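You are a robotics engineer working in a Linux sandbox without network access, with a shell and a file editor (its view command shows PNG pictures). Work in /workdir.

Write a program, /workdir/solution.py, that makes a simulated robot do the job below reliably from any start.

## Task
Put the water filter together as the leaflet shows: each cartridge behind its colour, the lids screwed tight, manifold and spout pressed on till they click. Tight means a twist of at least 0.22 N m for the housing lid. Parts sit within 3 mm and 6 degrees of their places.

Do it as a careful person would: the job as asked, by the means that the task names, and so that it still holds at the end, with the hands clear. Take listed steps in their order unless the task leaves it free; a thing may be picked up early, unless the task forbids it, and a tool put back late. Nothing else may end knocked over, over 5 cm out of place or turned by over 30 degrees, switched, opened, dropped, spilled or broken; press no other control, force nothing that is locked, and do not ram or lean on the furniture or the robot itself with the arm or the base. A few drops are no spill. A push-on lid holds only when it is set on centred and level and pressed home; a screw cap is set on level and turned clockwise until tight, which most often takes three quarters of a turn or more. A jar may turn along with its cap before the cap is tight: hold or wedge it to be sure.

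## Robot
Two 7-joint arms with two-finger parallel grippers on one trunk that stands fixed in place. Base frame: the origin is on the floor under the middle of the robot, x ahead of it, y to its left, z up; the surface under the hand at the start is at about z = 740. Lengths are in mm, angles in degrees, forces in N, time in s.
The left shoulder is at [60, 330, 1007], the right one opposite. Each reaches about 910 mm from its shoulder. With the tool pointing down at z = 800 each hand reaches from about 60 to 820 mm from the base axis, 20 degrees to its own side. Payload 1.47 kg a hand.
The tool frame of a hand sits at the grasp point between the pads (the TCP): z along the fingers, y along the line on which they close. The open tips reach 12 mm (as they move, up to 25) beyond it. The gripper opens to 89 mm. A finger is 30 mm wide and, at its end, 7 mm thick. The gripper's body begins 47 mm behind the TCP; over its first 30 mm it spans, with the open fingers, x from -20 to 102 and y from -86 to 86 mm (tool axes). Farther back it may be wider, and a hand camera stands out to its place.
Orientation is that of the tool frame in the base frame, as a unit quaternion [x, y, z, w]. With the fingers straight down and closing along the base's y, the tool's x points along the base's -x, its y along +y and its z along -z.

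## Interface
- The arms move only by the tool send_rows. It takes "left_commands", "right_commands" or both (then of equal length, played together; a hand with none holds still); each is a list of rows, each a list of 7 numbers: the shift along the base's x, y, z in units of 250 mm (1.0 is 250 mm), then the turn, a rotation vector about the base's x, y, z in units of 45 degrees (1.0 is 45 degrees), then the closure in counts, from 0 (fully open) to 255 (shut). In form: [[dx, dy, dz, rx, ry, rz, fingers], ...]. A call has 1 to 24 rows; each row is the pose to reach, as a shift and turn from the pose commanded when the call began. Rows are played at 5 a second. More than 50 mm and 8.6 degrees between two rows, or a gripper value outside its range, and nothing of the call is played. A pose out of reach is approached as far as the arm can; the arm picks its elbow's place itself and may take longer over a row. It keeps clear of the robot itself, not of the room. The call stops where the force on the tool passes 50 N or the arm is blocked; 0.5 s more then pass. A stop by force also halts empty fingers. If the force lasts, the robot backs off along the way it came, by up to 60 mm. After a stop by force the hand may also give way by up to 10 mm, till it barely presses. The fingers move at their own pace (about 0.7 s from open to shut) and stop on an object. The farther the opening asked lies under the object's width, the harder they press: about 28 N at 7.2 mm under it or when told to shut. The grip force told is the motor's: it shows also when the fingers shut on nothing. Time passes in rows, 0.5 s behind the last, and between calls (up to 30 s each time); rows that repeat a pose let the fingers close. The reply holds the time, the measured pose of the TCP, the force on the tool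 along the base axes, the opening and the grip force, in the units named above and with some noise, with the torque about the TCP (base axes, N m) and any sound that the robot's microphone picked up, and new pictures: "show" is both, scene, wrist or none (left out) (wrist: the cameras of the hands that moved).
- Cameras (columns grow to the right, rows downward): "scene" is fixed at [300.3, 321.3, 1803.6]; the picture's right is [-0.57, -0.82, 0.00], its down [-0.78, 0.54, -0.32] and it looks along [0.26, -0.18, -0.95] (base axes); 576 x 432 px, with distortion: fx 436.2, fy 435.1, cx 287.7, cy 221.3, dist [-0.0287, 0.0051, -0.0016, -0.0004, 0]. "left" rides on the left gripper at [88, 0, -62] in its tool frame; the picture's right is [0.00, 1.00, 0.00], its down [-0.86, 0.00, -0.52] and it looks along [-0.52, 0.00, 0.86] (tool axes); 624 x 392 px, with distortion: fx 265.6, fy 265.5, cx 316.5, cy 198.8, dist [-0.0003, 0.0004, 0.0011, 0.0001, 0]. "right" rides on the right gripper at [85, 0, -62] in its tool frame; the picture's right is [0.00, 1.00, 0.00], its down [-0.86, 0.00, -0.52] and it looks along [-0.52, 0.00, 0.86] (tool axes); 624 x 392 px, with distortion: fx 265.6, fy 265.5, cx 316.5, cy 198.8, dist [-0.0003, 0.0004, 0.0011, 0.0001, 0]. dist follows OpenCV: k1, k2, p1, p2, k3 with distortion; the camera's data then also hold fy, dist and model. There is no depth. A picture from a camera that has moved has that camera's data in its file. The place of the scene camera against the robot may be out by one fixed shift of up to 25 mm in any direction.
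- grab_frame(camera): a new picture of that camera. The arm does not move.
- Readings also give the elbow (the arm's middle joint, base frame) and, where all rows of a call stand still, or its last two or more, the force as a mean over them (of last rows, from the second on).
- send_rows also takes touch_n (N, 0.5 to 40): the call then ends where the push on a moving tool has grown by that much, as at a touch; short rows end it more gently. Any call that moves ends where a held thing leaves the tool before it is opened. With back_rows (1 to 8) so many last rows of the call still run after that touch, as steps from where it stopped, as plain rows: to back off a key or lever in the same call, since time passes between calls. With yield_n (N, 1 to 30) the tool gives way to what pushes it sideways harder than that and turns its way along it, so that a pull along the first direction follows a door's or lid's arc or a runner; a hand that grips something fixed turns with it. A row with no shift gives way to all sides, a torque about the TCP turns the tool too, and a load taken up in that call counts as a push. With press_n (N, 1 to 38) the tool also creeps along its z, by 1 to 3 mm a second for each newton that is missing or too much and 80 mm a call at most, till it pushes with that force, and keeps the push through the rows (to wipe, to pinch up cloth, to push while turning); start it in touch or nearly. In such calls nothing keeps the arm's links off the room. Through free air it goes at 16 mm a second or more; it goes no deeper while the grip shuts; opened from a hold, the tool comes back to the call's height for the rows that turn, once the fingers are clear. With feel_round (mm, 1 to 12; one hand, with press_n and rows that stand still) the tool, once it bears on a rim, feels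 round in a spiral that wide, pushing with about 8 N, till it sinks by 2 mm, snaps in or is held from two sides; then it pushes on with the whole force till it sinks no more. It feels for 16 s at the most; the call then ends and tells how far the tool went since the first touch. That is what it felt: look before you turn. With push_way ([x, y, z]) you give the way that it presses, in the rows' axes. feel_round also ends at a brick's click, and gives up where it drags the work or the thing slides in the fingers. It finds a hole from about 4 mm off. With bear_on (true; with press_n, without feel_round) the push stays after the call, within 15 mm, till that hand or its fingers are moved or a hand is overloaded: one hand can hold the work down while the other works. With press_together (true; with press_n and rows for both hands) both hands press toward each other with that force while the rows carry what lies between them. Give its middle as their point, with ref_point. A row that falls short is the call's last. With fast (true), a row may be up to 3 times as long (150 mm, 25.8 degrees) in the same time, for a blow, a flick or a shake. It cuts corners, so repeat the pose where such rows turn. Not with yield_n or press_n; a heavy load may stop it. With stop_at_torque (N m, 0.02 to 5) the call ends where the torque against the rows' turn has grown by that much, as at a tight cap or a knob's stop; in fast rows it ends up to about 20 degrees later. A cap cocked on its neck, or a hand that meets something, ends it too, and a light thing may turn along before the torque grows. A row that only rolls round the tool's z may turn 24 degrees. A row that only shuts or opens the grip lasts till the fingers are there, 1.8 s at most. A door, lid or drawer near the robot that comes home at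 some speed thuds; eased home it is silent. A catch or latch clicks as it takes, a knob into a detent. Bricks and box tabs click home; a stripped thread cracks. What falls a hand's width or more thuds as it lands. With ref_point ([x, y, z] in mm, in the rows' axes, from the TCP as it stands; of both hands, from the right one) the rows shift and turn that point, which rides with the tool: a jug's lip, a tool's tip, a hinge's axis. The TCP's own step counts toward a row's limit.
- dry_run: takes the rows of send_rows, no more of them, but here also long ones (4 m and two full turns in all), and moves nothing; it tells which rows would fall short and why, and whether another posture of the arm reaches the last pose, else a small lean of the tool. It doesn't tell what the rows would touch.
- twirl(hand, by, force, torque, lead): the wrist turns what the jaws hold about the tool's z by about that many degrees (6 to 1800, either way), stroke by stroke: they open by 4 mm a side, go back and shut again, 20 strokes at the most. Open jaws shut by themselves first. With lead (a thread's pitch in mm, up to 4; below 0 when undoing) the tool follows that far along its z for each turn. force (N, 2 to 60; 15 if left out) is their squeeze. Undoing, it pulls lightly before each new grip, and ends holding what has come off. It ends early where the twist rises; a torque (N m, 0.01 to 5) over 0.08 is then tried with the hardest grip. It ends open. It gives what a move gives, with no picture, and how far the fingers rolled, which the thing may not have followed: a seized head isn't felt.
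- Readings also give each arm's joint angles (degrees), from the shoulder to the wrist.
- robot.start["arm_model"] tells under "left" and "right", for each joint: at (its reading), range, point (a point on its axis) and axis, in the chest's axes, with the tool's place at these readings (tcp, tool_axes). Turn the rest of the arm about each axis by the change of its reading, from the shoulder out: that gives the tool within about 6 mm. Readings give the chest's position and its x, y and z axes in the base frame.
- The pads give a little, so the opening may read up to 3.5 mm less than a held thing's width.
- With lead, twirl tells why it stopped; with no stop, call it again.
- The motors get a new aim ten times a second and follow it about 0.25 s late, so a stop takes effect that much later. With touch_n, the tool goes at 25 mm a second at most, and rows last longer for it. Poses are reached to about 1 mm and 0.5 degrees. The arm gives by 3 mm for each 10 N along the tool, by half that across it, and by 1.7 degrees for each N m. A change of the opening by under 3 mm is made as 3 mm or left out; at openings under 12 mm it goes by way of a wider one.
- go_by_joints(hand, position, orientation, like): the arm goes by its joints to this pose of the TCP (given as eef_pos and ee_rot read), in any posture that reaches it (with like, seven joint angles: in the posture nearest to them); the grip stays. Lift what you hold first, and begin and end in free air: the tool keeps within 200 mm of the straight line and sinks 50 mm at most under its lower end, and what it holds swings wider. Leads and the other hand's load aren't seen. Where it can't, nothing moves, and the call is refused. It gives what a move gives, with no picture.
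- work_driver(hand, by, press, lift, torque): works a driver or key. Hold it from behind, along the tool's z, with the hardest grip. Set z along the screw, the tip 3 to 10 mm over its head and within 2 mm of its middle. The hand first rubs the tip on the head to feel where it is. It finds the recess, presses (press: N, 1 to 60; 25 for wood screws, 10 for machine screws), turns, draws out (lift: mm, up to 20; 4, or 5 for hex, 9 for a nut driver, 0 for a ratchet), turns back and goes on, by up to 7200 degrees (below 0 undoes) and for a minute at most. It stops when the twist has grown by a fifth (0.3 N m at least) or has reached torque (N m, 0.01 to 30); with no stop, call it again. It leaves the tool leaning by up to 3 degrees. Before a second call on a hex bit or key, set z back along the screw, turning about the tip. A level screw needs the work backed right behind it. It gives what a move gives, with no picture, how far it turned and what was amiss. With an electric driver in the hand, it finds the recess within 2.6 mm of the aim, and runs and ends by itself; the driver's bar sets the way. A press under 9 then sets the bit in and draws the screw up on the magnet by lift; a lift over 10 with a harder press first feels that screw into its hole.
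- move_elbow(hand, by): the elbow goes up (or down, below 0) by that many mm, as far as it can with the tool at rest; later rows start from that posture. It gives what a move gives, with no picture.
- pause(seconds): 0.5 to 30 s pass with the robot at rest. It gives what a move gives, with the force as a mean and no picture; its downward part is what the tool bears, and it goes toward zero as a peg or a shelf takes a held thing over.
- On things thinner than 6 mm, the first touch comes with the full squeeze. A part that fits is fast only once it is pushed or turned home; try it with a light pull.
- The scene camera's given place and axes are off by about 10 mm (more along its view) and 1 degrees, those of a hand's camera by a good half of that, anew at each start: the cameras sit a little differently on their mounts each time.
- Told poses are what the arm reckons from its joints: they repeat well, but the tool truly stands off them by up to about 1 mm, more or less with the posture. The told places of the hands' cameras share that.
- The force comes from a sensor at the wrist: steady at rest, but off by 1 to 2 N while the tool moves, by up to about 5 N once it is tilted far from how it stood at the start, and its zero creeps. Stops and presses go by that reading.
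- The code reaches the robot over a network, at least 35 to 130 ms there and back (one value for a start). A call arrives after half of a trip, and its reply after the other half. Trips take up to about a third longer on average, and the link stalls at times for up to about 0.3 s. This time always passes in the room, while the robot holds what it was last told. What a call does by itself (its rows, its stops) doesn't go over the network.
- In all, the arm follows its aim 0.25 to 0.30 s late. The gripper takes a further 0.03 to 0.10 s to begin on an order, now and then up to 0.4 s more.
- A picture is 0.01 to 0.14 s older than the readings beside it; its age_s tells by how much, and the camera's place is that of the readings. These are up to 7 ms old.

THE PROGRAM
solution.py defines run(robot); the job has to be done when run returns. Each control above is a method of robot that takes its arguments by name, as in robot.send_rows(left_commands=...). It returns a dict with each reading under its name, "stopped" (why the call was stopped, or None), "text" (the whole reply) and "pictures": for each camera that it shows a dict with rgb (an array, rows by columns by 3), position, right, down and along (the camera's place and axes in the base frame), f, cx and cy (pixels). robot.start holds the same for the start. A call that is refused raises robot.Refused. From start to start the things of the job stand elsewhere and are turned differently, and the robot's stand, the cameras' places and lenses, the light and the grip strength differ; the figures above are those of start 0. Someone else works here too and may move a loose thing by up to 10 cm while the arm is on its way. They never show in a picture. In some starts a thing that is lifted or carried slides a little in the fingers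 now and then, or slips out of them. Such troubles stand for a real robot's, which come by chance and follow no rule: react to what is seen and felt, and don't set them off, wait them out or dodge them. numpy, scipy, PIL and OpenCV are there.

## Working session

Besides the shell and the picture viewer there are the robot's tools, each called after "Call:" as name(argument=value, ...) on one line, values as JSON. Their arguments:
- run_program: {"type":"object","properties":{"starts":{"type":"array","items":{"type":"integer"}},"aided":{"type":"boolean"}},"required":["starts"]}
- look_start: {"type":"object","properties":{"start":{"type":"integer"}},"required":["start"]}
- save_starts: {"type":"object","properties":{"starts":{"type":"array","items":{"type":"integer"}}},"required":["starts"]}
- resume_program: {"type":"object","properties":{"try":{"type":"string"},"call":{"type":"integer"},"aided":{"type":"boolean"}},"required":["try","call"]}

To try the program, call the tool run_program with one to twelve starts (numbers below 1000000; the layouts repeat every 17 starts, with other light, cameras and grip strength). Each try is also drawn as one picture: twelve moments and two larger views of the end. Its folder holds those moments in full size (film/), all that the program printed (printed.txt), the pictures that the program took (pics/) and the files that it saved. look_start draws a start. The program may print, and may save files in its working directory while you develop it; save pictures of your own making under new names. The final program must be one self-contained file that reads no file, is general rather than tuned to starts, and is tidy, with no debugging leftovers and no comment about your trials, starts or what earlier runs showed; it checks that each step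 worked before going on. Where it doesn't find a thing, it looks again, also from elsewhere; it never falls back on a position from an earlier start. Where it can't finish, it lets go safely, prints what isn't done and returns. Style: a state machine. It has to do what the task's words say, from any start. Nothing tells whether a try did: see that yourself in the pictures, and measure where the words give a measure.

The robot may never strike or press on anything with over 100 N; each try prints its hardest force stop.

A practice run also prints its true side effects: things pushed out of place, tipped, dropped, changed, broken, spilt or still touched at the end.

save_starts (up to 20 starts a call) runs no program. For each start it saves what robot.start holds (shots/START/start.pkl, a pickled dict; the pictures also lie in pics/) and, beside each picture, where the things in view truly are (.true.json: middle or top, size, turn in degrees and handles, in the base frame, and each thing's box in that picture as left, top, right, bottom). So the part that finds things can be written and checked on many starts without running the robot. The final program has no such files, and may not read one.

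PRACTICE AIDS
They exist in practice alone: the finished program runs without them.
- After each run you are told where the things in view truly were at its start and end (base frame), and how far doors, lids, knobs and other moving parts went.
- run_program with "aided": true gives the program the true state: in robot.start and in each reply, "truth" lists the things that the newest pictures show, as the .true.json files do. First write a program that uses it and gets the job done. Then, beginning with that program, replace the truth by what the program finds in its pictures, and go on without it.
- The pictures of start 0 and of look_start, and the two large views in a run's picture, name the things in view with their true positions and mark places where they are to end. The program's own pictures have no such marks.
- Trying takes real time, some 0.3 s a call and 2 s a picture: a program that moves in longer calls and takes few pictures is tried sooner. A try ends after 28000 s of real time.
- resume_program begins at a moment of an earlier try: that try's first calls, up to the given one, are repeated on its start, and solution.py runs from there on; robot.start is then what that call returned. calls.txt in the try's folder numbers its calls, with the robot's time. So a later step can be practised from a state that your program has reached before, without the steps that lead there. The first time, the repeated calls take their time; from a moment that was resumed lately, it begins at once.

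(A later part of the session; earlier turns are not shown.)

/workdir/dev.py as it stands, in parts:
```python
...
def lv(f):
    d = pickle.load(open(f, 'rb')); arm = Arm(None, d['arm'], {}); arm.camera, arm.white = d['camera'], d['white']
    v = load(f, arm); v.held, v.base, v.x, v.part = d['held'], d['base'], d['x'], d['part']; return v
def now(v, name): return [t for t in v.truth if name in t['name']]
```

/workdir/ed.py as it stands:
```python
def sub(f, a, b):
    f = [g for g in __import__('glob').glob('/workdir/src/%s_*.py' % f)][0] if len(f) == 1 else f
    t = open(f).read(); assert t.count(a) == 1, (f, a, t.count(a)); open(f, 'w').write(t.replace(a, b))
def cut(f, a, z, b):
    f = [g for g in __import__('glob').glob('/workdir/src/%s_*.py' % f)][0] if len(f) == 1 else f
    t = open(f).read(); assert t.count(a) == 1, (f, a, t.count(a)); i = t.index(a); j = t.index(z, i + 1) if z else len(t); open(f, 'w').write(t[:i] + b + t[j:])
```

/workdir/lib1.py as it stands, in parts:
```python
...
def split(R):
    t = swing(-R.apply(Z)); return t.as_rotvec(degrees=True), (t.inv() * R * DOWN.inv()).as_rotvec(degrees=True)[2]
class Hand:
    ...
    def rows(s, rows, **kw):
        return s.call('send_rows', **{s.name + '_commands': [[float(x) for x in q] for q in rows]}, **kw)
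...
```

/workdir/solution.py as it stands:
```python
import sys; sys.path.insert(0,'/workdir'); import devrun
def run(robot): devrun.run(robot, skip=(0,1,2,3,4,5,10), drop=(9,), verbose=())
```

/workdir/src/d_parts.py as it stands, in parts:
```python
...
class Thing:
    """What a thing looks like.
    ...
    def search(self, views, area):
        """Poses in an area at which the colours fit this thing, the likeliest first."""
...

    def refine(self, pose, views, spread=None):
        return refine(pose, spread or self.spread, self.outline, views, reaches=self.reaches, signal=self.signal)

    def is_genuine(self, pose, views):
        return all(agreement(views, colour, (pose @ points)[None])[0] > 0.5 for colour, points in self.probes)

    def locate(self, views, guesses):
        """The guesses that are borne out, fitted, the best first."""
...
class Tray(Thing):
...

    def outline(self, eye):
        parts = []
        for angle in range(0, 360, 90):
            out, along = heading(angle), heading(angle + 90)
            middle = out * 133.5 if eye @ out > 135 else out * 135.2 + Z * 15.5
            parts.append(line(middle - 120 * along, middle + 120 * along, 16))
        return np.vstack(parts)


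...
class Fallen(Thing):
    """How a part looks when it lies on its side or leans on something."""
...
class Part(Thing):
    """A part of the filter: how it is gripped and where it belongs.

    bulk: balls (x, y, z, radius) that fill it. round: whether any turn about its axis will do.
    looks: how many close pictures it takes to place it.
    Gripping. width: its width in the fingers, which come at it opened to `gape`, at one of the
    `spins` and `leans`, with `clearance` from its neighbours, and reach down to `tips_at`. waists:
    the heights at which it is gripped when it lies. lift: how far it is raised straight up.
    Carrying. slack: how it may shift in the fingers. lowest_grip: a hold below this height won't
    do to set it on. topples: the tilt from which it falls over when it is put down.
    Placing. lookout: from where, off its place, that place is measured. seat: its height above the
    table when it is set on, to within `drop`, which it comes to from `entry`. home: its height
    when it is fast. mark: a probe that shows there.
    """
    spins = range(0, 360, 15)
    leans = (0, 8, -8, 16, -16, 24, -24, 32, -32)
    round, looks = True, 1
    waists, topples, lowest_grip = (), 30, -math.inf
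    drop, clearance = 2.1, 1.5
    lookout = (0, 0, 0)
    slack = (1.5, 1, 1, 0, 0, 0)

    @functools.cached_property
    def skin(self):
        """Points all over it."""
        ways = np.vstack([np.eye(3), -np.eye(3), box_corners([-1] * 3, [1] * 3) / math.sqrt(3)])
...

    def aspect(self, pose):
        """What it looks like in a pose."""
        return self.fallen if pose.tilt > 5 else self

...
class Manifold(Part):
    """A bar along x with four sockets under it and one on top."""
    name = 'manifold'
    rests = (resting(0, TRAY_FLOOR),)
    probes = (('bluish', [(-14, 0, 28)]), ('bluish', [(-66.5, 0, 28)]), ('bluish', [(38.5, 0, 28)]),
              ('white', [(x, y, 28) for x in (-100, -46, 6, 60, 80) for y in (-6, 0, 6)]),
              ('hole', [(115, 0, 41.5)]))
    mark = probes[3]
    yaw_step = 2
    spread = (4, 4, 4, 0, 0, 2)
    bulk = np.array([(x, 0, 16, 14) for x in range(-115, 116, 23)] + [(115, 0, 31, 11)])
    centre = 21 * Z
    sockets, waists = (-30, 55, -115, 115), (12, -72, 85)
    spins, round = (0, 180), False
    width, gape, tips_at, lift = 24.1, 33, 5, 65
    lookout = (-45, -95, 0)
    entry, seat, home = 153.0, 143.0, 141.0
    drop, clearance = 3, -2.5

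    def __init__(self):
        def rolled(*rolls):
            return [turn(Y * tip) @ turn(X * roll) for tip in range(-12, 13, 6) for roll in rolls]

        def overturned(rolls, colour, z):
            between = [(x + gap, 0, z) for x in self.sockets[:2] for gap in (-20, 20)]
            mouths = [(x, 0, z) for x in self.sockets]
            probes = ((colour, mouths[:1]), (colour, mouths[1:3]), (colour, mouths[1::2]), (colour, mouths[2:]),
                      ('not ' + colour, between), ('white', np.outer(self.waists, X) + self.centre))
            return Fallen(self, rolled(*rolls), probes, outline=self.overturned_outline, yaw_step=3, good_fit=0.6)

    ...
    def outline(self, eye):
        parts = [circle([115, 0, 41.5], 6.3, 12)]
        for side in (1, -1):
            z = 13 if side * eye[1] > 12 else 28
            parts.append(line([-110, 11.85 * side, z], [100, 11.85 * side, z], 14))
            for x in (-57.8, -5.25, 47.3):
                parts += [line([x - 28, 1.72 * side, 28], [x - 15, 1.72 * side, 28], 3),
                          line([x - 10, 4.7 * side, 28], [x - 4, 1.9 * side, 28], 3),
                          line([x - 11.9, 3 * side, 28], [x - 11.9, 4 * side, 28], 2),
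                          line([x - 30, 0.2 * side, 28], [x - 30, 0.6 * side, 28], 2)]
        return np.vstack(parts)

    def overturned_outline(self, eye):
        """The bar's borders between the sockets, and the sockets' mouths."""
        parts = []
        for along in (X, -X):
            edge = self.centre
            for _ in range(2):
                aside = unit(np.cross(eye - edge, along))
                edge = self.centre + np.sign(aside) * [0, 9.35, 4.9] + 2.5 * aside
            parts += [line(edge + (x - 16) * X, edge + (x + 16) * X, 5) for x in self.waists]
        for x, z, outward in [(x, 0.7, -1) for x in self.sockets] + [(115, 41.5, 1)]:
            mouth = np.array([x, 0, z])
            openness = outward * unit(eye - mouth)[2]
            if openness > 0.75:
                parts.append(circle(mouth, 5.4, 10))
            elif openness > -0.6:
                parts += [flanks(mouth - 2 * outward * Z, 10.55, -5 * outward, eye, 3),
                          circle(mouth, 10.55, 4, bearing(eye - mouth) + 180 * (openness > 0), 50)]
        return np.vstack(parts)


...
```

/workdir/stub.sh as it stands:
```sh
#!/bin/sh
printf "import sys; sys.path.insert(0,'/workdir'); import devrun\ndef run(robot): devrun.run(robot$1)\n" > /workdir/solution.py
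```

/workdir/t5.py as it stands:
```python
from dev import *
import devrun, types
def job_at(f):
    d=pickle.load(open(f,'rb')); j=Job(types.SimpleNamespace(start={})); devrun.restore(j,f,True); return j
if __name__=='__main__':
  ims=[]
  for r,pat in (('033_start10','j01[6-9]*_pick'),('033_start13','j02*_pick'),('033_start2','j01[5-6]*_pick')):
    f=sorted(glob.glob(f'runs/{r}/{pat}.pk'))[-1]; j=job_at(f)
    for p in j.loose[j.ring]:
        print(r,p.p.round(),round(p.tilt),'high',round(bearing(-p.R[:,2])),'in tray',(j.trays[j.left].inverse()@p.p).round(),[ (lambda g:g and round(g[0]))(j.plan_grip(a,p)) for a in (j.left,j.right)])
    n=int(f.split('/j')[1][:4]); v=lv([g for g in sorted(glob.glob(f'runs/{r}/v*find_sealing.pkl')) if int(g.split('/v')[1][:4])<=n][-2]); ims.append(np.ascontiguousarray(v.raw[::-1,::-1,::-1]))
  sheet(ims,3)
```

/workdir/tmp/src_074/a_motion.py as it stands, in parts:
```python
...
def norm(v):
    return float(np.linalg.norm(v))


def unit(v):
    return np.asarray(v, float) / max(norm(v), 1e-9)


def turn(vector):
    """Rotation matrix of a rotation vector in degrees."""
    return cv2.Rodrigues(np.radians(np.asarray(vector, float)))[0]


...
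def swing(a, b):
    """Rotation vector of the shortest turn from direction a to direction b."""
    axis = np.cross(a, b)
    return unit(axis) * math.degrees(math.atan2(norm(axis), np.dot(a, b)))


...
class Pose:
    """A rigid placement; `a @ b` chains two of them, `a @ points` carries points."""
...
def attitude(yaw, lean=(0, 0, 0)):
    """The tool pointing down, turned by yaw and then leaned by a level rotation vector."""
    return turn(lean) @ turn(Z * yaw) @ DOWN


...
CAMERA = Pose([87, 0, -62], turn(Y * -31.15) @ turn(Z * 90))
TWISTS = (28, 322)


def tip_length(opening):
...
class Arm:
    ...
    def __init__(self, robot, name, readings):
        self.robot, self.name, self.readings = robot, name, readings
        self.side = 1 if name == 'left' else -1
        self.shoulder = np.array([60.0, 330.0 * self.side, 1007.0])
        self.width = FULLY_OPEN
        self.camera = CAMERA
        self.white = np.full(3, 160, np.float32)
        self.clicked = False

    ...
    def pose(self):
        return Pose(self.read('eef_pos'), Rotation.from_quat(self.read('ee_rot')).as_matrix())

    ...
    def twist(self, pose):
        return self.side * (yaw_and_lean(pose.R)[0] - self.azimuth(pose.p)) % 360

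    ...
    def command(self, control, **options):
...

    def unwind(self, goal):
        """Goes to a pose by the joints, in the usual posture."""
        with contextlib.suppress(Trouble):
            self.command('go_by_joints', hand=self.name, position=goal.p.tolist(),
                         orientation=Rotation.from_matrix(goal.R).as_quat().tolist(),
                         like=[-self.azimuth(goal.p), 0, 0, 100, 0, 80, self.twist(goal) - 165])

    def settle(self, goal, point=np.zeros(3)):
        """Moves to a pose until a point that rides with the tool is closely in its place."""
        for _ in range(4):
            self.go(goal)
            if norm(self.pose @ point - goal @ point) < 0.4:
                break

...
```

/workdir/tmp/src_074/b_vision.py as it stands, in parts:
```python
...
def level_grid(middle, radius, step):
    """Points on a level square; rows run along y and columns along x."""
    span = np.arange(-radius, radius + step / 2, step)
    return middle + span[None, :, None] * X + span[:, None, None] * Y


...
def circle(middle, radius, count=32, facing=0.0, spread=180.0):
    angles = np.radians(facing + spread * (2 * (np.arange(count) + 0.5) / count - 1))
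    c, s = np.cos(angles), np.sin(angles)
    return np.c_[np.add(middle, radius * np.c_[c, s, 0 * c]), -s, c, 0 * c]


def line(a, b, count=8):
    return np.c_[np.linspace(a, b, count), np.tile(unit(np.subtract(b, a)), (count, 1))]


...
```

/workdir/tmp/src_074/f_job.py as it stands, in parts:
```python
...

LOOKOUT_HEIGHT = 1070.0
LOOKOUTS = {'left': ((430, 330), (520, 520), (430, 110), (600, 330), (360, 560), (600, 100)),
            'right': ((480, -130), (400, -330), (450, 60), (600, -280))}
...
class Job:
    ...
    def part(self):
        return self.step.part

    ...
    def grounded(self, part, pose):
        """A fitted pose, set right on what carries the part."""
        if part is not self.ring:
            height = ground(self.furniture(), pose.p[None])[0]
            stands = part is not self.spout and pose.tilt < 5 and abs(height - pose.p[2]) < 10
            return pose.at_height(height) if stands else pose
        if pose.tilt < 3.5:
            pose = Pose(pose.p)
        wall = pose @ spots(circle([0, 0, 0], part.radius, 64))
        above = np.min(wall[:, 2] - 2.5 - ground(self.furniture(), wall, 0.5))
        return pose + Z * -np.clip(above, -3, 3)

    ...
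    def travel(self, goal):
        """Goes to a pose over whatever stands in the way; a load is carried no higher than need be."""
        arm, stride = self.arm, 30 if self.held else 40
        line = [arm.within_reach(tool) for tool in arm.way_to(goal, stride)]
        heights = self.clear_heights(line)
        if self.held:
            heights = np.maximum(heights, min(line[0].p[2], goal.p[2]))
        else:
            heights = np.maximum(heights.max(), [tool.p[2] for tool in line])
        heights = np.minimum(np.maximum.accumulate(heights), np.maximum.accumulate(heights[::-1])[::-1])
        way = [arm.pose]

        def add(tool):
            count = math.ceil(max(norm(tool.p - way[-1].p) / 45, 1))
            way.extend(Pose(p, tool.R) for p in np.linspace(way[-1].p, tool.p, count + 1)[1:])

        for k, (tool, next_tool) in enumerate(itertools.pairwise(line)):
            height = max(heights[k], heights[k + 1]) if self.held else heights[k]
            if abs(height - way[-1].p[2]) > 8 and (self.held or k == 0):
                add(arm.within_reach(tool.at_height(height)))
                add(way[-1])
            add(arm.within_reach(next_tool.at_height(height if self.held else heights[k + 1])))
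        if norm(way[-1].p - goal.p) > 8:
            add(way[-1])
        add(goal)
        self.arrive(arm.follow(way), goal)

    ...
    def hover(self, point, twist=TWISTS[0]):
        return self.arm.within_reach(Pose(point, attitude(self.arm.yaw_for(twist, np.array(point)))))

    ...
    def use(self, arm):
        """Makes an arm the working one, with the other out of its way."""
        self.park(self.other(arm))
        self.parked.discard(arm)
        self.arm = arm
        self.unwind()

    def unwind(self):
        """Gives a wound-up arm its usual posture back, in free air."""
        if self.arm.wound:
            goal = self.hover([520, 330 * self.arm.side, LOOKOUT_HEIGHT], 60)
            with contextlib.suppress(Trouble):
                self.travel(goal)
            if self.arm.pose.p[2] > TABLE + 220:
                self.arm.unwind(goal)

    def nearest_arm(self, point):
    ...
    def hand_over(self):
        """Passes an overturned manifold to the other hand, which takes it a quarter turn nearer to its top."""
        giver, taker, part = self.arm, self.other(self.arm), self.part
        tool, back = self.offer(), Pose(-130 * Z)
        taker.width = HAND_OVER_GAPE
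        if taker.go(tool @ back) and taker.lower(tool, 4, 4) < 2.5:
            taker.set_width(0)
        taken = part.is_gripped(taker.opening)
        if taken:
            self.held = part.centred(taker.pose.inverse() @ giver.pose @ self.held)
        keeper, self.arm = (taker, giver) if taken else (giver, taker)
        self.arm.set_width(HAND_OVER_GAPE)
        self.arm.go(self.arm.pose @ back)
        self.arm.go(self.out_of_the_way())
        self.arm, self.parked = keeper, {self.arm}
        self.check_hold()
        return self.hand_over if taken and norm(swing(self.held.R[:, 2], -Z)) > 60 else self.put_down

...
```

View /workdir/tmp/a.png

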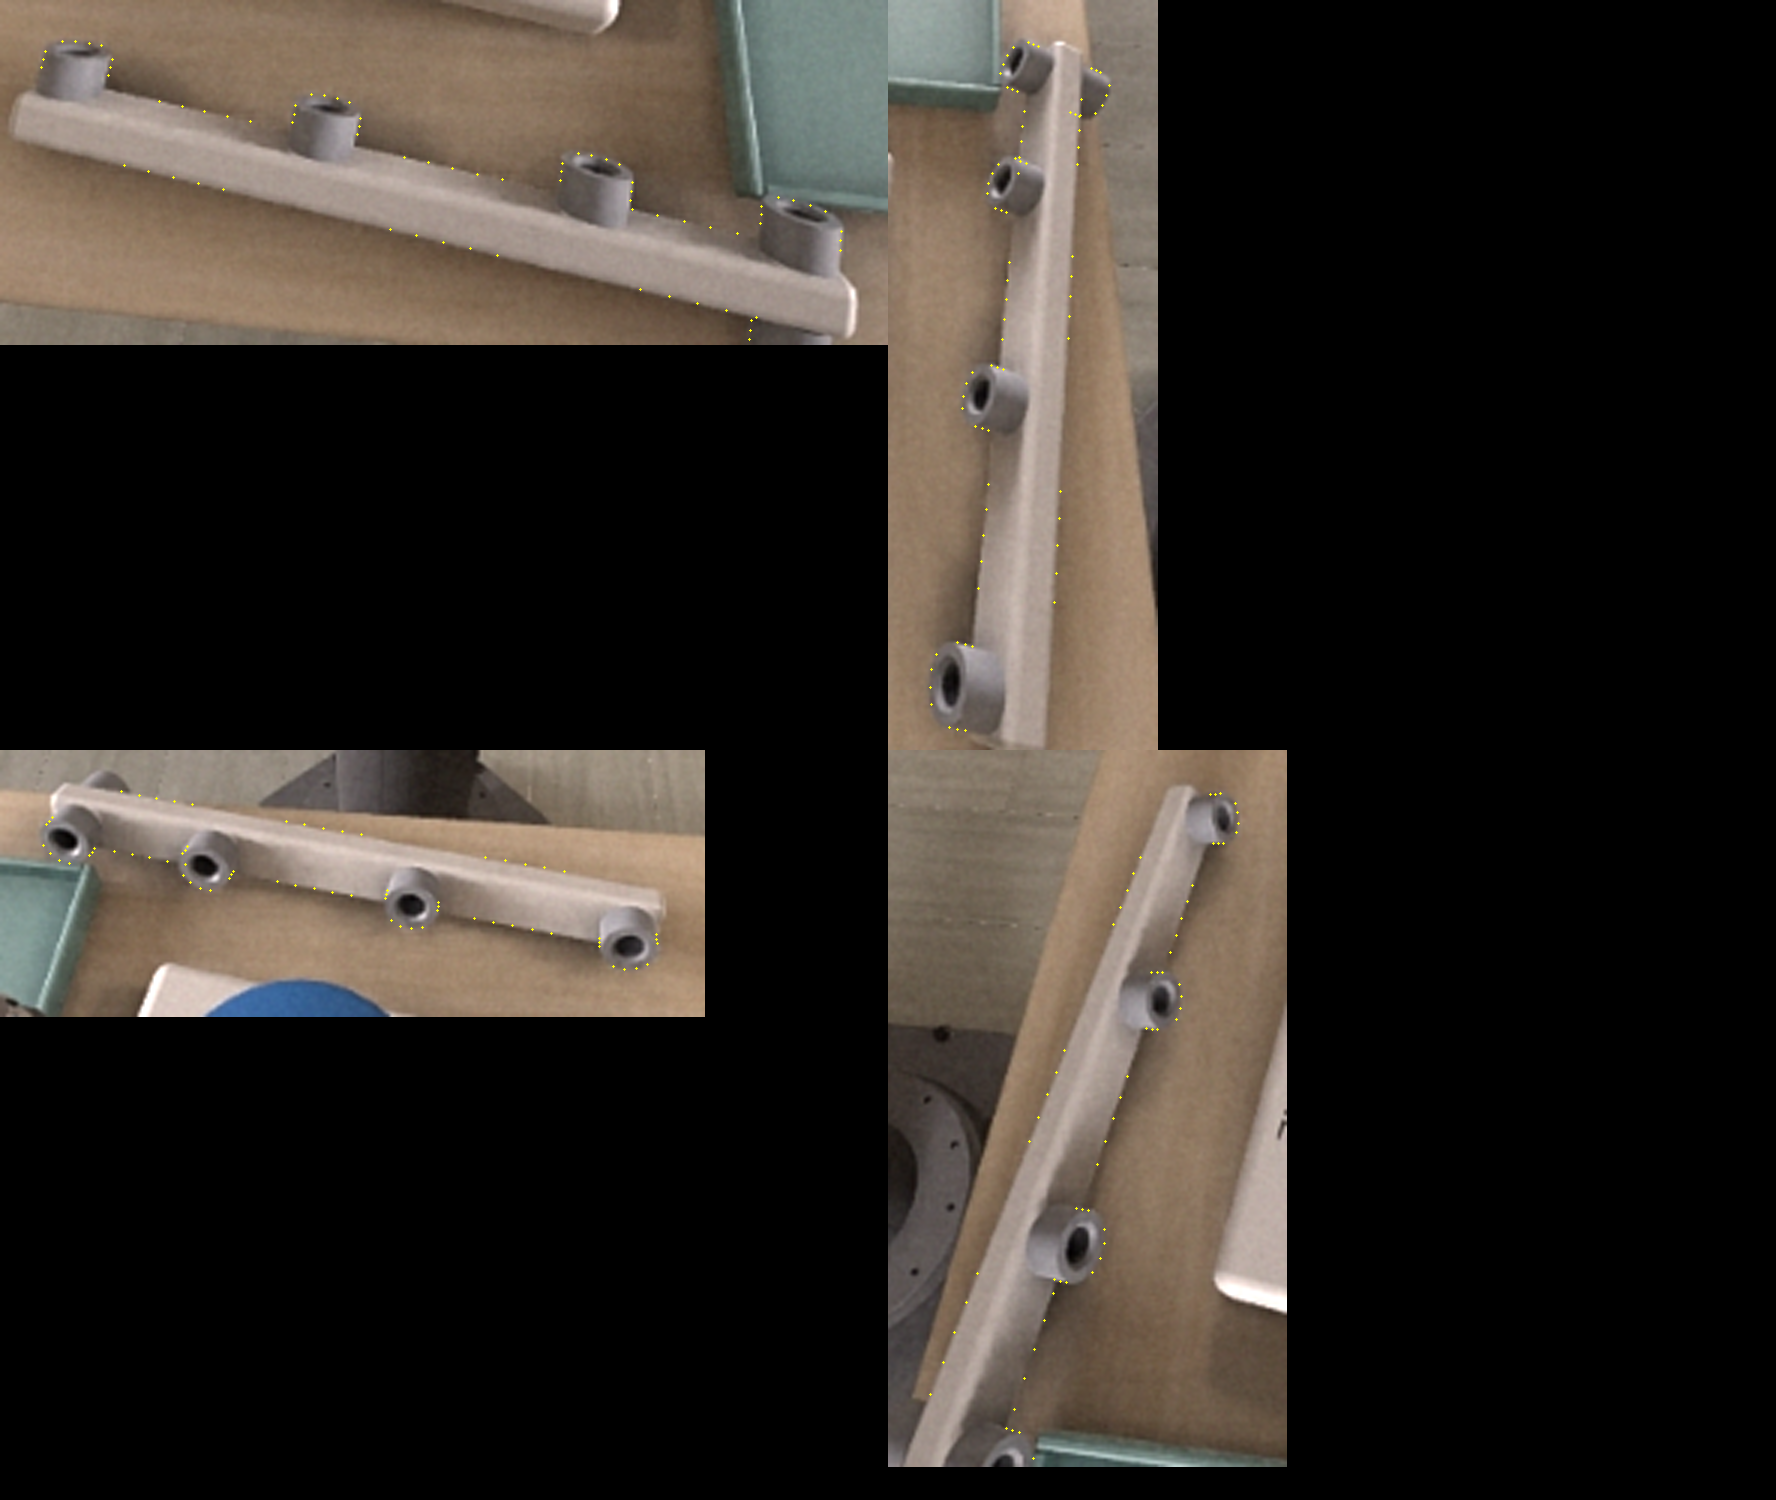

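```bash
cd /workdir && python - <<'E'
from ed import *
sub('d',"yaw_step=3, good_fit=0.6)","yaw_step=3, good_fit=0.64)")
sub('d',"return self.fallen if pose.tilt > 5 else self","return self.fallen if pose.tilt > self.most_tilt else self")
sub('d',"    round, looks = True, 1\n","    round, looks, most_tilt = True, 1, 5\n")
sub('d',"    looks: how many close pictures it takes to place it.\n","    looks: how many close pictures it takes to place it. most_tilt: beyond this it counts as fallen.\n")
sub('d',"    spins, round = (0, 180), False\n","    spins, round, most_tilt = (0, 180), False, 1.5\n")
sub('d','''    def aspect(self, pose):
        return self.overturned[0]''','''    def refine(self, pose, views, spread=None):
        """Fits it level, unless it is clearly tipped, as by one end that rests on a rim."""
        level, tipped = super().refine(pose, views, spread), self.fallen.refine(pose, views, spread)
        return tipped if tipped[0].tilt > self.most_tilt and tipped[1] > level[1] + 0.15 else level

    def aspect(self, pose):
        return self.overturned[0]''')
sub('f',"pose.tilt < 5 and abs","pose.tilt < part.most_tilt and abs")
cut('a','    def unwind(self, goal):','    def settle(','''    def unwind(self):
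        """Goes home by the joints, in the usual posture."""
        with contextlib.suppress(Trouble):
            self.command('go_by_joints', hand=self.name, position=self.home.p.tolist(),
                         orientation=Rotation.from_matrix(self.home.R).as_quat().tolist(),
                         like=[0, 0, 0, 100, 0, 80, self.twist(self.home) - 165])

''')
sub('a',"        self.width = FULLY_OPEN\n","        self.home = Pose([520, self.shoulder[1], LOOKOUT_HEIGHT], attitude(60 * self.side))\n        self.width = FULLY_OPEN\n")
sub('a',"TWISTS = (28, 322)\n","TWISTS = (28, 322)\nLOOKOUT_HEIGHT = 1070.0\n")
sub('f',"LOOKOUT_HEIGHT = 1070.0\n","")
sub('f','''            goal = self.hover([520, 330 * self.arm.side, LOOKOUT_HEIGHT], 60)
            with contextlib.suppress(Trouble):
                self.travel(goal)
            if self.arm.pose.p[2] > TABLE + 220:
                self.arm.unwind(goal)
''','''            with contextlib.suppress(Trouble):
                self.travel(self.arm.home)
            if self.arm.pose.p[2] > TABLE + 220:
                self.arm.unwind()
''')
sub('f','''        taker.width = HAND_OVER_GAPE
''','''        taker.unwind()
        taker.width = HAND_OVER_GAPE
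''')
sub('f','''        if self.held:
            return self.put_down
        self.unwind()
''','''        self.unwind()
        if self.held:
            return self.put_down
''')
E
cat > t29.py <<'E'
from dev import *
import t5, sys
for f in sorted(sum((glob.glob(f'runs/{p}/v*_find_manifold.pkl') for p in sys.argv[1].split(',')),[])):
    v=lv(f); T=now(v,'manifold')
    if not T or T[0]['tilt']>30: continue
    t=T[0]; m=Manifold(); c=np.array(t['centre'])
    if norm((c-v.tool.p)[:2])>30: continue
    G=m.search([v],lambda s:level_grid(c*[1,1,0],140,s).reshape(-1,3))
    if not G: print(f[5:],t['tilt'],'none'); continue
    a=max((Part.refine(m,g,[v]) for g in G),key=lambda r:r[1]); b=max((m.fallen.refine(g,[v]) for g in G),key=lambda r:r[1]); F=m.locate([v],G)
    print(f[5:].replace('_find_manifold.pkl',''),t['tilt'],'level',round(a[1],2),'free',round(b[1],2),round(b[0].tilt,1),[((p@m.centre-c).round(1).tolist(),round(p.tilt,1)) for p in F])
E
python t29.py '074*'
```

```text
074_start70/v0141 0 level 0.43 free 0.65 3.5 [([3.0, -2.7, -3.5], 3.5)]
074_start70/v0143 0 level 0.84 free 0.87 0.9 [([0.6, -1.7, 0.1], 0.0)]
074_start70/v0161 0 level 0.48 free 0.68 3.3 [([2.0, -2.0, -2.5], 3.3)]
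074_start70/v0163 0 level 0.42 free 0.8 0.8 []
074_start71/v0138 0 level 0.39 free 0.85 3.5 [([0.4, -0.3, 1.0], 3.5)]
074_start71/v0140 0 level 0.95 free 0.96 0.8 [([-0.2, -1.1, 0.5], 0.0)]
074_start71/v0167 3 level 0.61 free 0.58 3.4 [([2.7, -1.0, -3.0], 0.0)]
074_start71/v0174 3 level 0.55 free 0.65 1.5 [([3.9, -2.6, -5.6], 0.0)]
074_start71/v0181 3 level 0.62 free 0.63 0.6 [([3.3, -2.0, -4.1], 0.0)]
074_start71/v0188 3 level 0.56 free 0.62 2.6 [([2.8, -1.1, -2.9], 0.0)]
074_start71/v0195 3 level 0.58 free 0.68 2.0 [([2.4, -0.6, -2.7], 0.0)]
074_start72/v0168 0 level 0.44 free 0.82 4.1 [([1.4, 0.2, 0.8], 4.1)]
074_start72/v0170 0 level 0.93 free 0.91 0.6 [([0.4, -0.4, 0.3], 0.0)]
074_start73/v0138 0 level 0.66 free 0.74 4.2 [([0.3, -0.8, 0.1], 0.0)]
074_start73/v0170 2 level 0.55 free 0.61 2.4 [([3.1, -1.5, -4.8], 0.0)]
074_start73/v0177 2 level 0.55 free 0.79 4.9 []
074_start73/v0184 2 level 0.54 free 0.8 5.4 [([0.7, -0.3, 0.1], 5.4)]
074_start73/v0186 2 level 0.63 free 0.86 4.7 []
074_start73/v0188 2 level 0.61 free 0.81 4.8 [([-1.3, -0.7, 0.3], 4.8)]
074_start74/v0263 0 level 0.67 free 0.79 3.9 [([-0.3, -0.8, 0.2], 0.0)]
074_start74/v0330 0 level 0.82 free 0.85 1.1 []
074_start74/v0332 0 level 0.65 free 0.61 2.0 [([-0.5, -1.2, -0.0], 0.0)]
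074_start75/v0139 0 level 0.46 free 0.64 3.2 [([2.3, -1.8, -3.9], 3.2)]
074_start75/v0141 0 level 0.94 free 0.98 0.8 [([0.2, -0.9, 0.6], 0.0)]
074_start75/v0218 0 level 0.49 free 0.83 2.5 [([0.8, 0.3, 0.7], 2.5)]
074_start75/v0220 0 level 0.71 free 0.82 2.2 [([0.2, -0.1, 0.5], 0.0)]
074_start75/v0222 0 level 0.79 free 0.81 2.1 [([-0.2, 0.1, 0.6], 0.0)]
074_start76/v0156 0 level 0.67 free 0.8 3.0 [([0.5, -1.1, 0.4], 0.0)]
074_start76/v0187 0 level 0.66 free 0.81 3.5 []
074_start76/v0189 0 level 0.4 free 0.47 5.5 []
074_start76/v0191 0 level 0.66 free 0.8 3.8 [([-0.7, -0.1, 0.6], 0.0)]
074_start77/v0150 0 level 0.69 free 0.79 4.6 [([-0.2, 0.3, 0.6], 0.0)]
074_start77/v0185 0 level 0.69 free 0.79 4.2 [([-0.1, 0.3, 0.6], 0.0)]
074_start78/v0132 0 level 0.37 free 0.82 3.8 [([0.8, 0.1, 1.6], 3.8)]
074_start78/v0134 0 level 0.52 free 0.97 0.7 []
074_start78/v0161 2 level 0.57 free 0.81 4.4 [([0.1, 0.4, 1.6], 4.4)]
074_start78/v0163 2 level 0.71 free 0.98 2.5 [([-0.2, -0.1, 1.1], 2.5)]
074_start78/v0165 2 level 0.62 free 0.83 4.0 [([-1.0, -0.2, 1.4], 4.0)]
074_start78/v0167 2 level 0.56 free 0.61 3.4 []
074_start79/v0143 0 level 0.39 free 0.81 4.0 [([1.3, 0.2, 0.6], 4.0)]
074_start79/v0145 0 level 0.93 free 0.94 2.0 [([0.6, -0.4, 0.1], 0.0)]
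074_start79/v0243 0 level 0.68 free 0.83 3.1 [([0.5, -0.2, 0.4], 3.1)]
074_start79/v0252 0 level 0.6 free 0.61 4.6 []
074_start80/v0162 0 level 0.41 free 0.67 2.9 [([2.7, -1.7, -3.6], 2.9)]
074_start80/v0192 0 level 0.69 free 0.87 4.2 [([1.8, -0.1, 1.8], 4.2)]
074_start80/v0208 0 level 0.67 free 0.85 3.2 [([1.2, -0.5, 2.1], 3.2)]
074_start80/v0224 0 level 0.72 free 0.84 3.2 [([0.9, -0.4, 1.6], 0.0)]
074_start80/v0240 0 level 0.72 free 0.89 3.9 [([1.7, -0.1, 1.6], 3.9)]
074_start80/v0244 0 level 0.68 free 0.92 3.6 [([1.3, -0.2, 2.0], 3.6)]
074_start80/v0248 0 level 0.68 free 0.87 3.8 [([1.6, -0.3, 1.7], 3.8)]
074_start80/v0252 0 level 0.65 free 0.88 3.7 [([1.4, -0.1, 1.8], 3.7)]
074_start80/v0256 0 level 0.75 free 0.88 3.9 [([1.0, -0.3, 1.4], 0.0)]
074_start80/v0260 0 level 0.67 free 0.88 3.5 [([1.3, -0.2, 1.9], 3.5)]
074_start81/v0153 0 level 0.68 free 0.84 3.2 [([1.7, -0.8, 0.8], 3.2)]
074_start81/v0155 0 level 0.85 free 0.87 0.4 [([1.1, -2.1, -0.1], 0.0)]
074_start81/v0157 0 level 0.71 free 0.82 2.8 []
074_start81/v0220 2 level 0.69 free 0.78 3.8 [([1.6, 0.7, -2.5], 0.0)]
```

```bash
cd /workdir && cat > t30.py <<'E'
from dev import *
import t5, sys
m=Manifold(); rows=collections.defaultdict(list)
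for f in sorted(sum((glob.glob(f'runs/{p}/v*_manifold.pkl')+glob.glob(f'runs/{p}/v*_spout.pkl') for p in sys.argv[1].split(',')),[])):
    st=f.split('_')[-2]+'_'+f.split('_')[-1][:-4]
    if st not in ('find_manifold','pick_manifold','check_manifold','align_spout','check_spout','align_manifold'): continue
    v=lv(f)
    if not v.truth: continue
    T=now(v,'manifold')
    if not T or T[0]['tilt']>0: continue
    t=T[0]; c=np.array(t['centre'])
    if norm((c-v.tool.p)[:2])>(30 if st=='find_manifold' else 200): continue
    R=turn(Z*t['yaw']); g=Pose(c-R@m.centre+[0.7,-0.7,0],R)
    p,q=Thing.refine(m,g,[v],(4,4,0,0,0,2) if 'spout' in st else None); e=R.T@(p@m.centre-c); pf,qf=m.fallen.refine(g,[v])
    rows[st].append([q,*e,qf,pf.tilt])
for st,r in rows.items():
    r=np.array(r); print(st,len(r),'mean',r.mean(0).round(2),'sd',r.std(0).round(2),'min q',np.sort(r[:,0])[:3].round(2),'max gain',np.sort(r[:,4]-r[:,0])[-3:].round(2))
E
python t30.py '074*,060*'; python - <<'E'
from ed import *
cut('d','''    def outline(self, eye):
        parts = [circle([115, 0, 41.5], 6.3, 12)]''','''            for x in (-57.8''','''    def borders(self, eye):
        """Where the middle of the bar, whose edges are rounded, is seen to end on either side."""
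        for along in (X, -X):
            edge = self.centre
            for _ in range(2):
                aside = unit(np.cross(eye - edge, along))
                edge = self.centre + np.sign(aside) * [0, 9.35, 4.9] + 2.5 * aside
            yield edge

    def outline(self, eye):
        parts = [circle([115, 0, 41.5], 6.3, 12)]
        for side, edge in zip((1, -1), self.borders(eye)):
            parts.append(line(edge - 110 * X, edge + 100 * X, 14))
''')
cut('d','''        parts = []
        for along in (X, -X):''','''        for x, z, outward in''','''        parts = [line(edge + (x - 16) * X, edge + (x + 16) * X, 5) for edge in self.borders(eye) for x in self.waists]
''')
E
python t30.py '074*,060*'
```

```text
find_manifold 59 mean [0.7 0.5 0.4 0.7 0.8 2.9] sd [0.1 0.5 0.5 0.4 0.1 1.3] min q [0.6 0.6 0.6] max gain [0.2 0.2 0.2]
pick_manifold 35 mean [0.9 0.5 0.2 0.9 0.9 1.2] sd [0.1 0.6 0.5 0.2 0.1 0.9] min q [0.7 0.8 0.8] max gain [0.1 0.1 0.2]
check_manifold 40 mean [0.7 0.2 0.3 1.1 0.8 4.1] sd [0.  0.5 0.5 0.3 0.  1.1] min q [0.6 0.6 0.7] max gain [0.2 0.2 0.2]
align_spout 11 mean [ 0.7 -0.6 -0.8  0.   0.8  2.4] sd [0.  0.4 0.7 0.  0.  0.4] min q [0.7 0.7 0.7] max gain [0.1 0.1 0.1]
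check_spout 22 mean [ 0.7 -0.5  0.6  0.   0.8  2.5] sd [0.  0.5 0.9 0.  0.  0.7] min q [0.7 0.7 0.7] max gain [0.1 0.1 0.2]
align_manifold 15 mean [0.8 0.3 0.1 1.1 0.9 0.6] sd [0.2 0.7 0.4 0.6 0.  0.4] min q [0.3 0.5 0.7] max gain [0.1 0.3 0.6]
find_manifold 59 mean [0.9 0.5 0.3 0.8 0.9 1. ] sd [0.1 0.5 0.5 0.4 0.1 0.5] min q [0.8 0.8 0.8] max gain [0.1 0.1 0.1]
pick_manifold 35 mean [0.9 0.5 0.2 0.9 0.9 0.7] sd [0.1 0.6 0.5 0.2 0.1 0.6] min q [0.8 0.8 0.9] max gain [0.  0.  0.1]
check_manifold 40 mean [0.8 0.2 0.1 1.1 0.8 2. ] sd [0.  0.5 0.5 0.3 0.  1. ] min q [0.7 0.8 0.8] max gain [0.1 0.1 0.2]
align_spout 11 mean [ 0.8 -0.6 -0.6  0.   0.9  1.7] sd [0.  0.4 0.7 0.  0.  0.8] min q [0.8 0.8 0.8] max gain [0.1 0.1 0.1]
check_spout 22 mean [ 0.9 -0.5  0.4  0.   0.9  2.2] sd [0.  0.5 0.9 0.  0.  0.9] min q [0.8 0.8 0.8] max gain [0.1 0.1 0.1]
align_manifold 15 mean [0.8 0.4 0.1 1.1 0.9 0.7] sd [0.2 0.6 0.4 0.5 0.  0.4] min q [0.3 0.5 0.7] max gain [0.1 0.4 0.6]
```

```bash
cd /workdir && python t29.py '074*' | awk '$2>0 || /\[\]$/ || !/, 0\.0\)\]$/'; python t16.py '066*,067*,069*,073*,074*' manifold | cut -c1-150
```

```text
074_start70/v0141 0 level 0.58 free 0.83 1.0 [([1.7, 10.4, -2.2], 4.0)]
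074_start70/v0163 0 level 0.43 free 0.93 1.6 [([0.0, -1.5, -0.0], 1.6)]
074_start71/v0138 0 level 0.57 free 0.92 1.7 [([-0.4, -0.3, 1.1], 1.7)]
074_start71/v0167 3 level 0.71 free 0.88 2.9 [([0.1, -0.1, 1.4], 2.9)]
074_start71/v0174 3 level 0.61 free 0.76 3.2 [([3.8, -2.7, -5.7], 0.0)]
074_start71/v0181 3 level 0.7 free 0.7 2.4 [([3.1, -2.0, -4.2], 0.0)]
074_start71/v0188 3 level 0.75 free 0.89 2.7 [([2.3, -0.6, -2.3], 0.0)]
074_start71/v0195 3 level 0.67 free 0.92 3.2 [([-0.0, 0.1, 1.4], 3.2)]
074_start73/v0170 2 level 0.69 free 0.85 3.5 [([0.1, -0.4, 0.3], 3.5)]
074_start73/v0177 2 level 0.71 free 0.93 3.7 [([-0.1, -0.2, 0.5], 3.7)]
074_start73/v0184 2 level 0.73 free 0.89 3.7 [([-0.2, -0.3, 0.0], 3.7)]
074_start73/v0186 2 level 0.59 free 0.92 3.3 []
074_start73/v0188 2 level 0.83 free 0.95 3.2 [([-2.0, -1.2, -3.0], 0.0)]
074_start74/v0330 0 level 1.0 free 0.98 0.5 []
074_start76/v0187 0 level 0.87 free 0.93 1.2 []
074_start76/v0189 0 level 0.4 free 0.39 6.0 []
074_start78/v0134 0 level 0.56 free 0.95 1.3 []
074_start78/v0161 2 level 0.75 free 0.86 2.1 [([1.1, -0.2, -2.1], 0.0)]
074_start78/v0163 2 level 0.74 free 0.97 2.6 [([-0.2, -0.1, 1.2], 2.6)]
074_start78/v0165 2 level 0.83 free 0.89 2.2 [([-1.5, -0.4, -1.7], 0.0)]
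074_start78/v0167 2 level 0.55 free 0.61 3.6 []
074_start81/v0157 0 level 0.92 free 0.92 0.3 []
074_start81/v0220 2 level 0.81 free 0.89 1.9 [([0.9, 0.6, -1.3], 0.0)]
066_start60/j0000_seek.pk manifold [((318.0, 211.0, 752.0), 90, 33)] 37s [(1, 90)]
066_start60/j0011_find.pk manifold [((318.0, 211.0, 752.0), 90, 0)] 20s [(1, 91)]
066_start60/j0024_sweep.pk manifold [((318.0, 211.0, 752.0), 90, 406)] 15s []
067_start63/j0000_seek.pk manifold [((437.0, 99.0, 755.0), 83, 60)] 26s [(1, 83)]
067_start63/j0009_find.pk manifold [((437.0, 99.0, 755.0), 83, 3)] 15s [(1, 84)]
069_start51/j0000_seek.pk manifold [((622.0, -53.0, 764.0), 178, 128)] 19s [(3, 177)]
069_start51/j0009_find.pk manifold [((622.0, -53.0, 764.0), 178, 11)] 11s [(2, 178)]
073_start67/j0000_seek.pk manifold [((443.0, 146.0, 782.0), 90, 35)] 33s [(138, 24), (0, 90)]
073_start67/j0011_find.pk manifold [((443.0, 146.0, 782.0), 90, 135)] 18s [(1, 90)]
073_start67/j0044_find.pk manifold [((367.0, 142.0, 752.0), 90, 51)] 19s [(1, 90)]
074_start70/j0178_seek.pk manifold [((461.0, -140.0, 775.0), 93, 18)] 22s [(1, 93)]
074_start70/j0186_find.pk manifold [((461.0, -140.0, 775.0), 93, 6)] 12s [(1, 94)]
074_start72/j0188_seek.pk manifold [((439.0, -19.0, 756.0), 113, 82)] 25s [(1, 110)]
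074_start72/j0196_find.pk manifold [((439.0, -19.0, 756.0), 113, 253)] 7s []
074_start72/j0210_sweep.pk manifold [((439.0, -19.0, 756.0), 113, 151)] 24s [(2, 112)]
074_start74/j0281_seek.pk manifold [((440.0, -76.0, 764.0), 90, 50)] 16s [(1, 89)]
074_start74/j0289_find.pk manifold [((440.0, -76.0, 764.0), 90, 0)] 9s [(1, 90)]
074_start75/j0166_seek.pk manifold [((457.0, 32.0, 752.0), 90, 55)] 26s [(1, 88)]
074_start75/j0177_find.pk manifold [((457.0, 32.0, 752.0), 90, 0)] 19s [(1, 90)]
074_start79/j0164_seek.pk manifold [((396.0, 110.0, 752.0), 90, 30)] 27s [(1, 89)]
074_start79/j0175_sweep.pk manifold [((396.0, 110.0, 752.0), 90, 287)] 21s []
074_start79/j0202_find.pk manifold [((396.0, 110.0, 752.0), 90, 2)] 19s [(1, 93)]
074_start81/j0172_seek.pk manifold [((530.0, -91.0, 782.0), 93, 39)] 23s [(2, 93)]
074_start81/j0180_find.pk manifold [((530.0, -91.0, 782.0), 93, 6)] 12s [(2, 94)]
```

```bash
cd /workdir && python - <<'E'
from ed import *
sub('d',"""        return tipped if tipped[0].tilt > self.most_tilt and tipped[1] > level[1] + 0.15 else level
""","""        slope = abs(90 - norm(swing(Z, tipped[0].R[:, 0])))
        return tipped if slope > self.most_tilt and tipped[1] > level[1] + 0.05 else level
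""")
sub('d',"    spread = (4, 4, 4, 0, 0, 2)\n","    spread, reaches = (4, 4, 4, 0, 0, 2), Fallen.reaches\n")
E
python t29.py '074*,060*' | awk '$2>0 || /\[\]$/ || !/, 0\.0\)\]$/ || $4<0.8'; python t30.py '074*,060*'
```

```text
074_start71/v0167 3 level 0.74 free 0.88 2.9 [([0.1, -0.1, 1.4], 2.9)]
074_start71/v0174 3 level 0.71 free 0.76 3.2 [([1.4, -0.6, -0.6], 0.0)]
074_start71/v0181 3 level 0.7 free 0.7 2.4 [([2.7, -1.3, -3.2], 0.0)]
074_start71/v0188 3 level 0.71 free 0.89 2.7 [([0.2, -0.1, 1.7], 2.7)]
074_start71/v0195 3 level 0.73 free 0.92 3.2 [([-0.0, 0.1, 1.4], 3.2)]
074_start73/v0170 2 level 0.69 free 0.85 3.5 [([0.1, -0.4, 0.3], 3.5)]
074_start73/v0177 2 level 0.74 free 0.93 3.7 [([-0.1, -0.2, 0.5], 3.7)]
074_start73/v0184 2 level 0.77 free 0.89 3.7 [([-0.2, -0.3, 0.0], 3.7)]
074_start73/v0186 2 level 0.8 free 0.92 3.3 []
074_start73/v0188 2 level 0.79 free 0.95 3.2 [([-0.7, -0.7, 0.2], 3.2)]
074_start74/v0330 0 level 1.0 free 0.98 0.5 []
074_start76/v0187 0 level 0.89 free 0.93 1.2 []
074_start76/v0189 0 level 0.42 free 0.39 6.0 []
074_start78/v0161 2 level 0.73 free 0.86 2.1 [([-0.6, 0.4, 1.6], 2.1)]
074_start78/v0163 2 level 0.81 free 0.97 2.6 [([-0.2, -0.1, 1.2], 2.6)]
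074_start78/v0165 2 level 0.8 free 0.89 2.2 [([-0.4, -0.2, 1.4], 2.2)]
074_start78/v0167 2 level 0.55 free 0.61 3.6 []
074_start79/v0252 0 level 0.52 free 0.57 4.2 []
074_start81/v0157 0 level 0.92 free 0.92 0.3 []
074_start81/v0220 2 level 0.78 free 0.89 1.9 []
find_manifold 59 mean [0.9 0.5 0.3 0.8 0.9 1. ] sd [0.1 0.5 0.5 0.4 0.1 0.5] min q [0.8 0.8 0.8] max gain [0.1 0.1 0.1]
pick_manifold 35 mean [0.9 0.5 0.2 0.9 0.9 0.7] sd [0.1 0.6 0.5 0.2 0.1 0.6] min q [0.8 0.8 0.8] max gain [0.  0.  0.1]
check_manifold 40 mean [0.8 0.2 0.1 1.1 0.8 2. ] sd [0.  0.5 0.5 0.3 0.  1. ] min q [0.7 0.8 0.8] max gain [0.1 0.1 0.2]
align_spout 11 mean [ 0.8 -0.6 -0.6  0.   0.9  1.7] sd [0.  0.4 0.7 0.  0.  0.8] min q [0.8 0.8 0.8] max gain [0.1 0.1 0.1]
check_spout 22 mean [ 0.9 -0.5  0.4  0.   0.9  2.2] sd [0.  0.5 0.9 0.  0.  0.9] min q [0.8 0.8 0.8] max gain [0.1 0.1 0.1]
align_manifold 15 mean [0.9 0.4 0.  1.1 0.9 0.7] sd [0.1 0.8 0.5 0.4 0.  0.4] min q [0.7 0.8 0.8] max gain [0.1 0.1 0.1]
```

```bash
cd /workdir && ./stub.sh ", resume='074_start', skip=(0,1,2,3,4,5,10)" && head -3 runs/074_start80/calls.txt | cut -c1-200; cat sm.sh; cat st2.sh
```

```text
1 3.4 s send_rows
2 5.2 s send_rows
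3 6.0 s send_rows
#!/bin/bash
# summary of a run
for d in runs/$1_start*; do echo "== $d $(tail -1 $d/log.txt | cut -c1-110)"; grep -E "TROUBLE|drag \\[|feel_in \\[|lift_off \\[|short|put_down \\[|thud|crack|left the tool|blocked|force on the tool pass" $d/log.txt | cut -c1-${2:-130} | head -${3:-8}; done
#!/bin/bash
# states from the first drop on
for d in runs/$1_start*; do echo "== ${d#runs/} $(tail -1 $d/log.txt | cut -c1-50) $(grep -m1 'loose \[' $d/log.txt | cut -c1-90)"; sed -n '/DROPPED/,$p' $d/log.txt | grep -E "^#|TROUBLE|stopped|thud" | sed -E 's/^#[0-9]+ [0-9]+s //; s/ \[.*//; s/^ +//; s/TROUBLE /!/' | grep -v "^recover" | cut -c1-32 | tr '\n' '|' | cut -c1-${N:-260}; done
```

Call:
resume_program(try="074_start80", call=180, aided=true)

```text
start 80: the program ran to its end; ended at 839 s after 143 calls; force stops 0; side effects: none; picture: runs/075_start80/film.png
truly, at the start (base frame, mm): water filter base middle [561.0, 95.0, 817.0], turned -90.0 degrees; sediment cartridge middle [630.0, 441.0, 796.0], turned -7.0 degrees; sealing ring middle [730.0, 393.0, 742.0], turned 75.0 degrees; carbon cartridge middle [616.0, 312.0, 796.0], turned -92.0 degrees; sealing ring middle [428.0, 201.0, 742.0], turned -173.0 degrees; mineral cartridge middle [766.0, 473.0, 790.0], turned -174.0 degrees; sealing ring middle [456.0, 393.0, 753.0], turned -74.0 degrees; housing lid middle [526.0, -127.0, 772.0], turned -108.0 degrees; housing lid middle [521.0, -224.0, 772.0], turned 94.0 degrees; housing lid middle [520.0, -304.0, 772.0], turned 94.0 degrees; pipe manifold middle [592.0, -216.0, 767.0], turned -90.0 degrees; swivel spout middle [667.0, -211.0, 795.0], turned -179.0 degrees; filter lid tray middle [577.0, -216.0, 758.0], turned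 -90.0 degrees; cartridge tray middle [560.0, 397.0, 748.0], turned -92.0 degrees
truly, at the end (base frame, mm): water filter base middle [560.0, 95.0, 817.0], turned -91.0 degrees; sediment cartridge middle [630.0, 441.0, 796.0], turned -7.0 degrees; sealing ring middle [730.0, 393.0, 742.0], turned 75.0 degrees; carbon cartridge middle [616.0, 312.0, 796.0], turned -92.0 degrees; sealing ring middle [428.0, 201.0, 742.0], turned -173.0 degrees; mineral cartridge middle [766.0, 473.0, 790.0], turned -174.0 degrees; sealing ring middle [456.0, 393.0, 753.0], turned -74.0 degrees; housing lid middle [571.0, 200.0, 866.0], turned 102.0 degrees; housing lid middle [568.0, 30.0, 866.0], turned -30.0 degrees; housing lid middle [570.0, 115.0, 867.0], turned -35.0 degrees; pipe manifold middle [569.0, 85.0, 902.0], turned -91.0 degrees; swivel spout middle [667.0, -211.0, 795.0], turned -179.0 degrees; cartridge tray middle [560.0, 397.0, 748.0], turned -92.0 degrees
```

Call:
resume_program(try="074_start70", call=178, aided=true)

```text
start 70: the program ran to its end; ended at 721 s after 91 calls; force stops 0; side effects: none; picture: runs/076_start70/film.png
truly, at the start (base frame, mm): water filter base middle [499.0, 55.0, 817.0], turned -91.0 degrees; sediment cartridge middle [595.0, 360.0, 796.0], turned -90.0 degrees; sealing ring middle [660.0, 496.0, 753.0], turned -169.0 degrees; carbon cartridge middle [605.0, 295.0, 796.0], turned 25.0 degrees; sealing ring middle [393.0, 414.0, 755.0], turned -104.0 degrees; mineral cartridge middle [595.0, 443.0, 796.0], turned -90.0 degrees; sealing ring middle [630.0, 213.0, 753.0], turned 170.0 degrees; housing lid middle [460.0, -177.0, 772.0], turned -90.0 degrees; housing lid middle [460.0,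 -260.0, 772.0], turned -90.0 degrees; housing lid middle [474.0, -354.0, 772.0], turned 149.0 degrees; pipe manifold middle [550.0, -260.0, 767.0], turned -90.0 degrees; swivel spout middle [625.0, -256.0, 795.0], turned -180.0 degrees; cartridge tray middle [535.0, 360.0, 748.0], turned -90.0 degrees; filter lid tray middle [535.0, -260.0, 758.0], turned -90.0 degrees; water filter leaflet middle [798.0, 73.0, 873.0], turned -87.0 degrees
truly, at the end (base frame, mm): water filter base middle [496.0, 54.0, 817.0], turned -95.0 degrees; sediment cartridge middle [595.0, 360.0, 796.0], turned -90.0 degrees; sealing ring middle [660.0, 496.0, 753.0], turned -169.0 degrees; carbon cartridge middle [605.0, 295.0, 796.0], turned 25.0 degrees; sealing ring middle [393.0, 414.0, 755.0], turned -104.0 degrees; mineral cartridge middle [595.0, 443.0, 796.0], turned -90.0 degrees; sealing ring middle [630.0, 213.0, 753.0], turned 170.0 degrees; housing lid middle [500.0, -11.0, 866.0], turned 95.0 degrees; housing lid middle [514.0, 158.0, 866.0], turned 135.0 degrees; housing lid middle [507.0, 73.0, 866.0], turned 13.0 degrees; pipe manifold middle [504.0, 43.0, 902.0], turned -95.0 degrees; swivel spout middle [625.0, -256.0, 795.0], turned -180.0 degrees; cartridge tray middle [535.0, 360.0, 748.0], turned -90.0 degrees
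```

Call:
resume_program(try="074_start72", call=188, aided=true)

```text
start 72: the program ran to its end; ended at 1106 s after 188 calls; force stops 0; side effects: none; picture: runs/077_start72/film.png
truly, at the start (base frame, mm): water filter base middle [574.0, 50.0, 817.0], turned -97.0 degrees; sediment cartridge middle [629.0, 342.0, 796.0], turned -115.0 degrees; sealing ring middle [544.0, 525.0, 742.0], turned -15.0 degrees; carbon cartridge middle [642.0, 247.0, 796.0], turned 162.0 degrees; sealing ring middle [429.0, 348.0, 757.0], turned -29.0 degrees; mineral cartridge middle [630.0, 438.0, 796.0], turned -91.0 degrees; sealing ring middle [734.0, 340.0, 742.0], turned 173.0 degrees; housing lid middle [506.0, -179.0, 772.0], turned -91.0 degrees; housing lid middle [504.0, -262.0, 772.0], turned -91.0 degrees; housing lid middle [503.0, -345.0, 772.0], turned -91.0 degrees; pipe manifold middle [594.0, -264.0, 767.0], turned -91.0 degrees; swivel spout middle [669.0, -262.0, 795.0], turned 179.0 degrees; filter lid tray middle [579.0, -263.0, 758.0], turned -91.0 degrees; cartridge tray middle [568.0, 357.0, 748.0], turned -91.0 degrees
truly, at the end (base frame, mm): water filter base middle [560.0, 105.0, 817.0], turned -106.0 degrees; sediment cartridge middle [661.0, 435.0, 764.0], turned 137.0 degrees; sealing ring middle [553.0, 559.0, 742.0], turned -9.0 degrees; carbon cartridge middle [672.0, 341.0, 764.0], turned 159.0 degrees; sealing ring middle [429.0, 384.0, 754.0], turned -14.0 degrees; mineral cartridge middle [608.0, 587.0, 758.0], turned -23.0 degrees; sealing ring middle [734.0, 340.0, 742.0], turned 173.0 degrees; housing lid middle [597.0, 204.0, 866.0], turned 54.0 degrees; housing lid middle [551.0, 40.0, 866.0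], turned 64.0 degrees; housing lid middle [574.0, 122.0, 866.0], turned 123.0 degrees; pipe manifold middle [566.0, 93.0, 902.0], turned -106.0 degrees; swivel spout middle [669.0, -261.0, 795.0], turned 179.0 degrees; cartridge tray middle [574.0, 394.0, 748.0], turned -95.0 degrees
```

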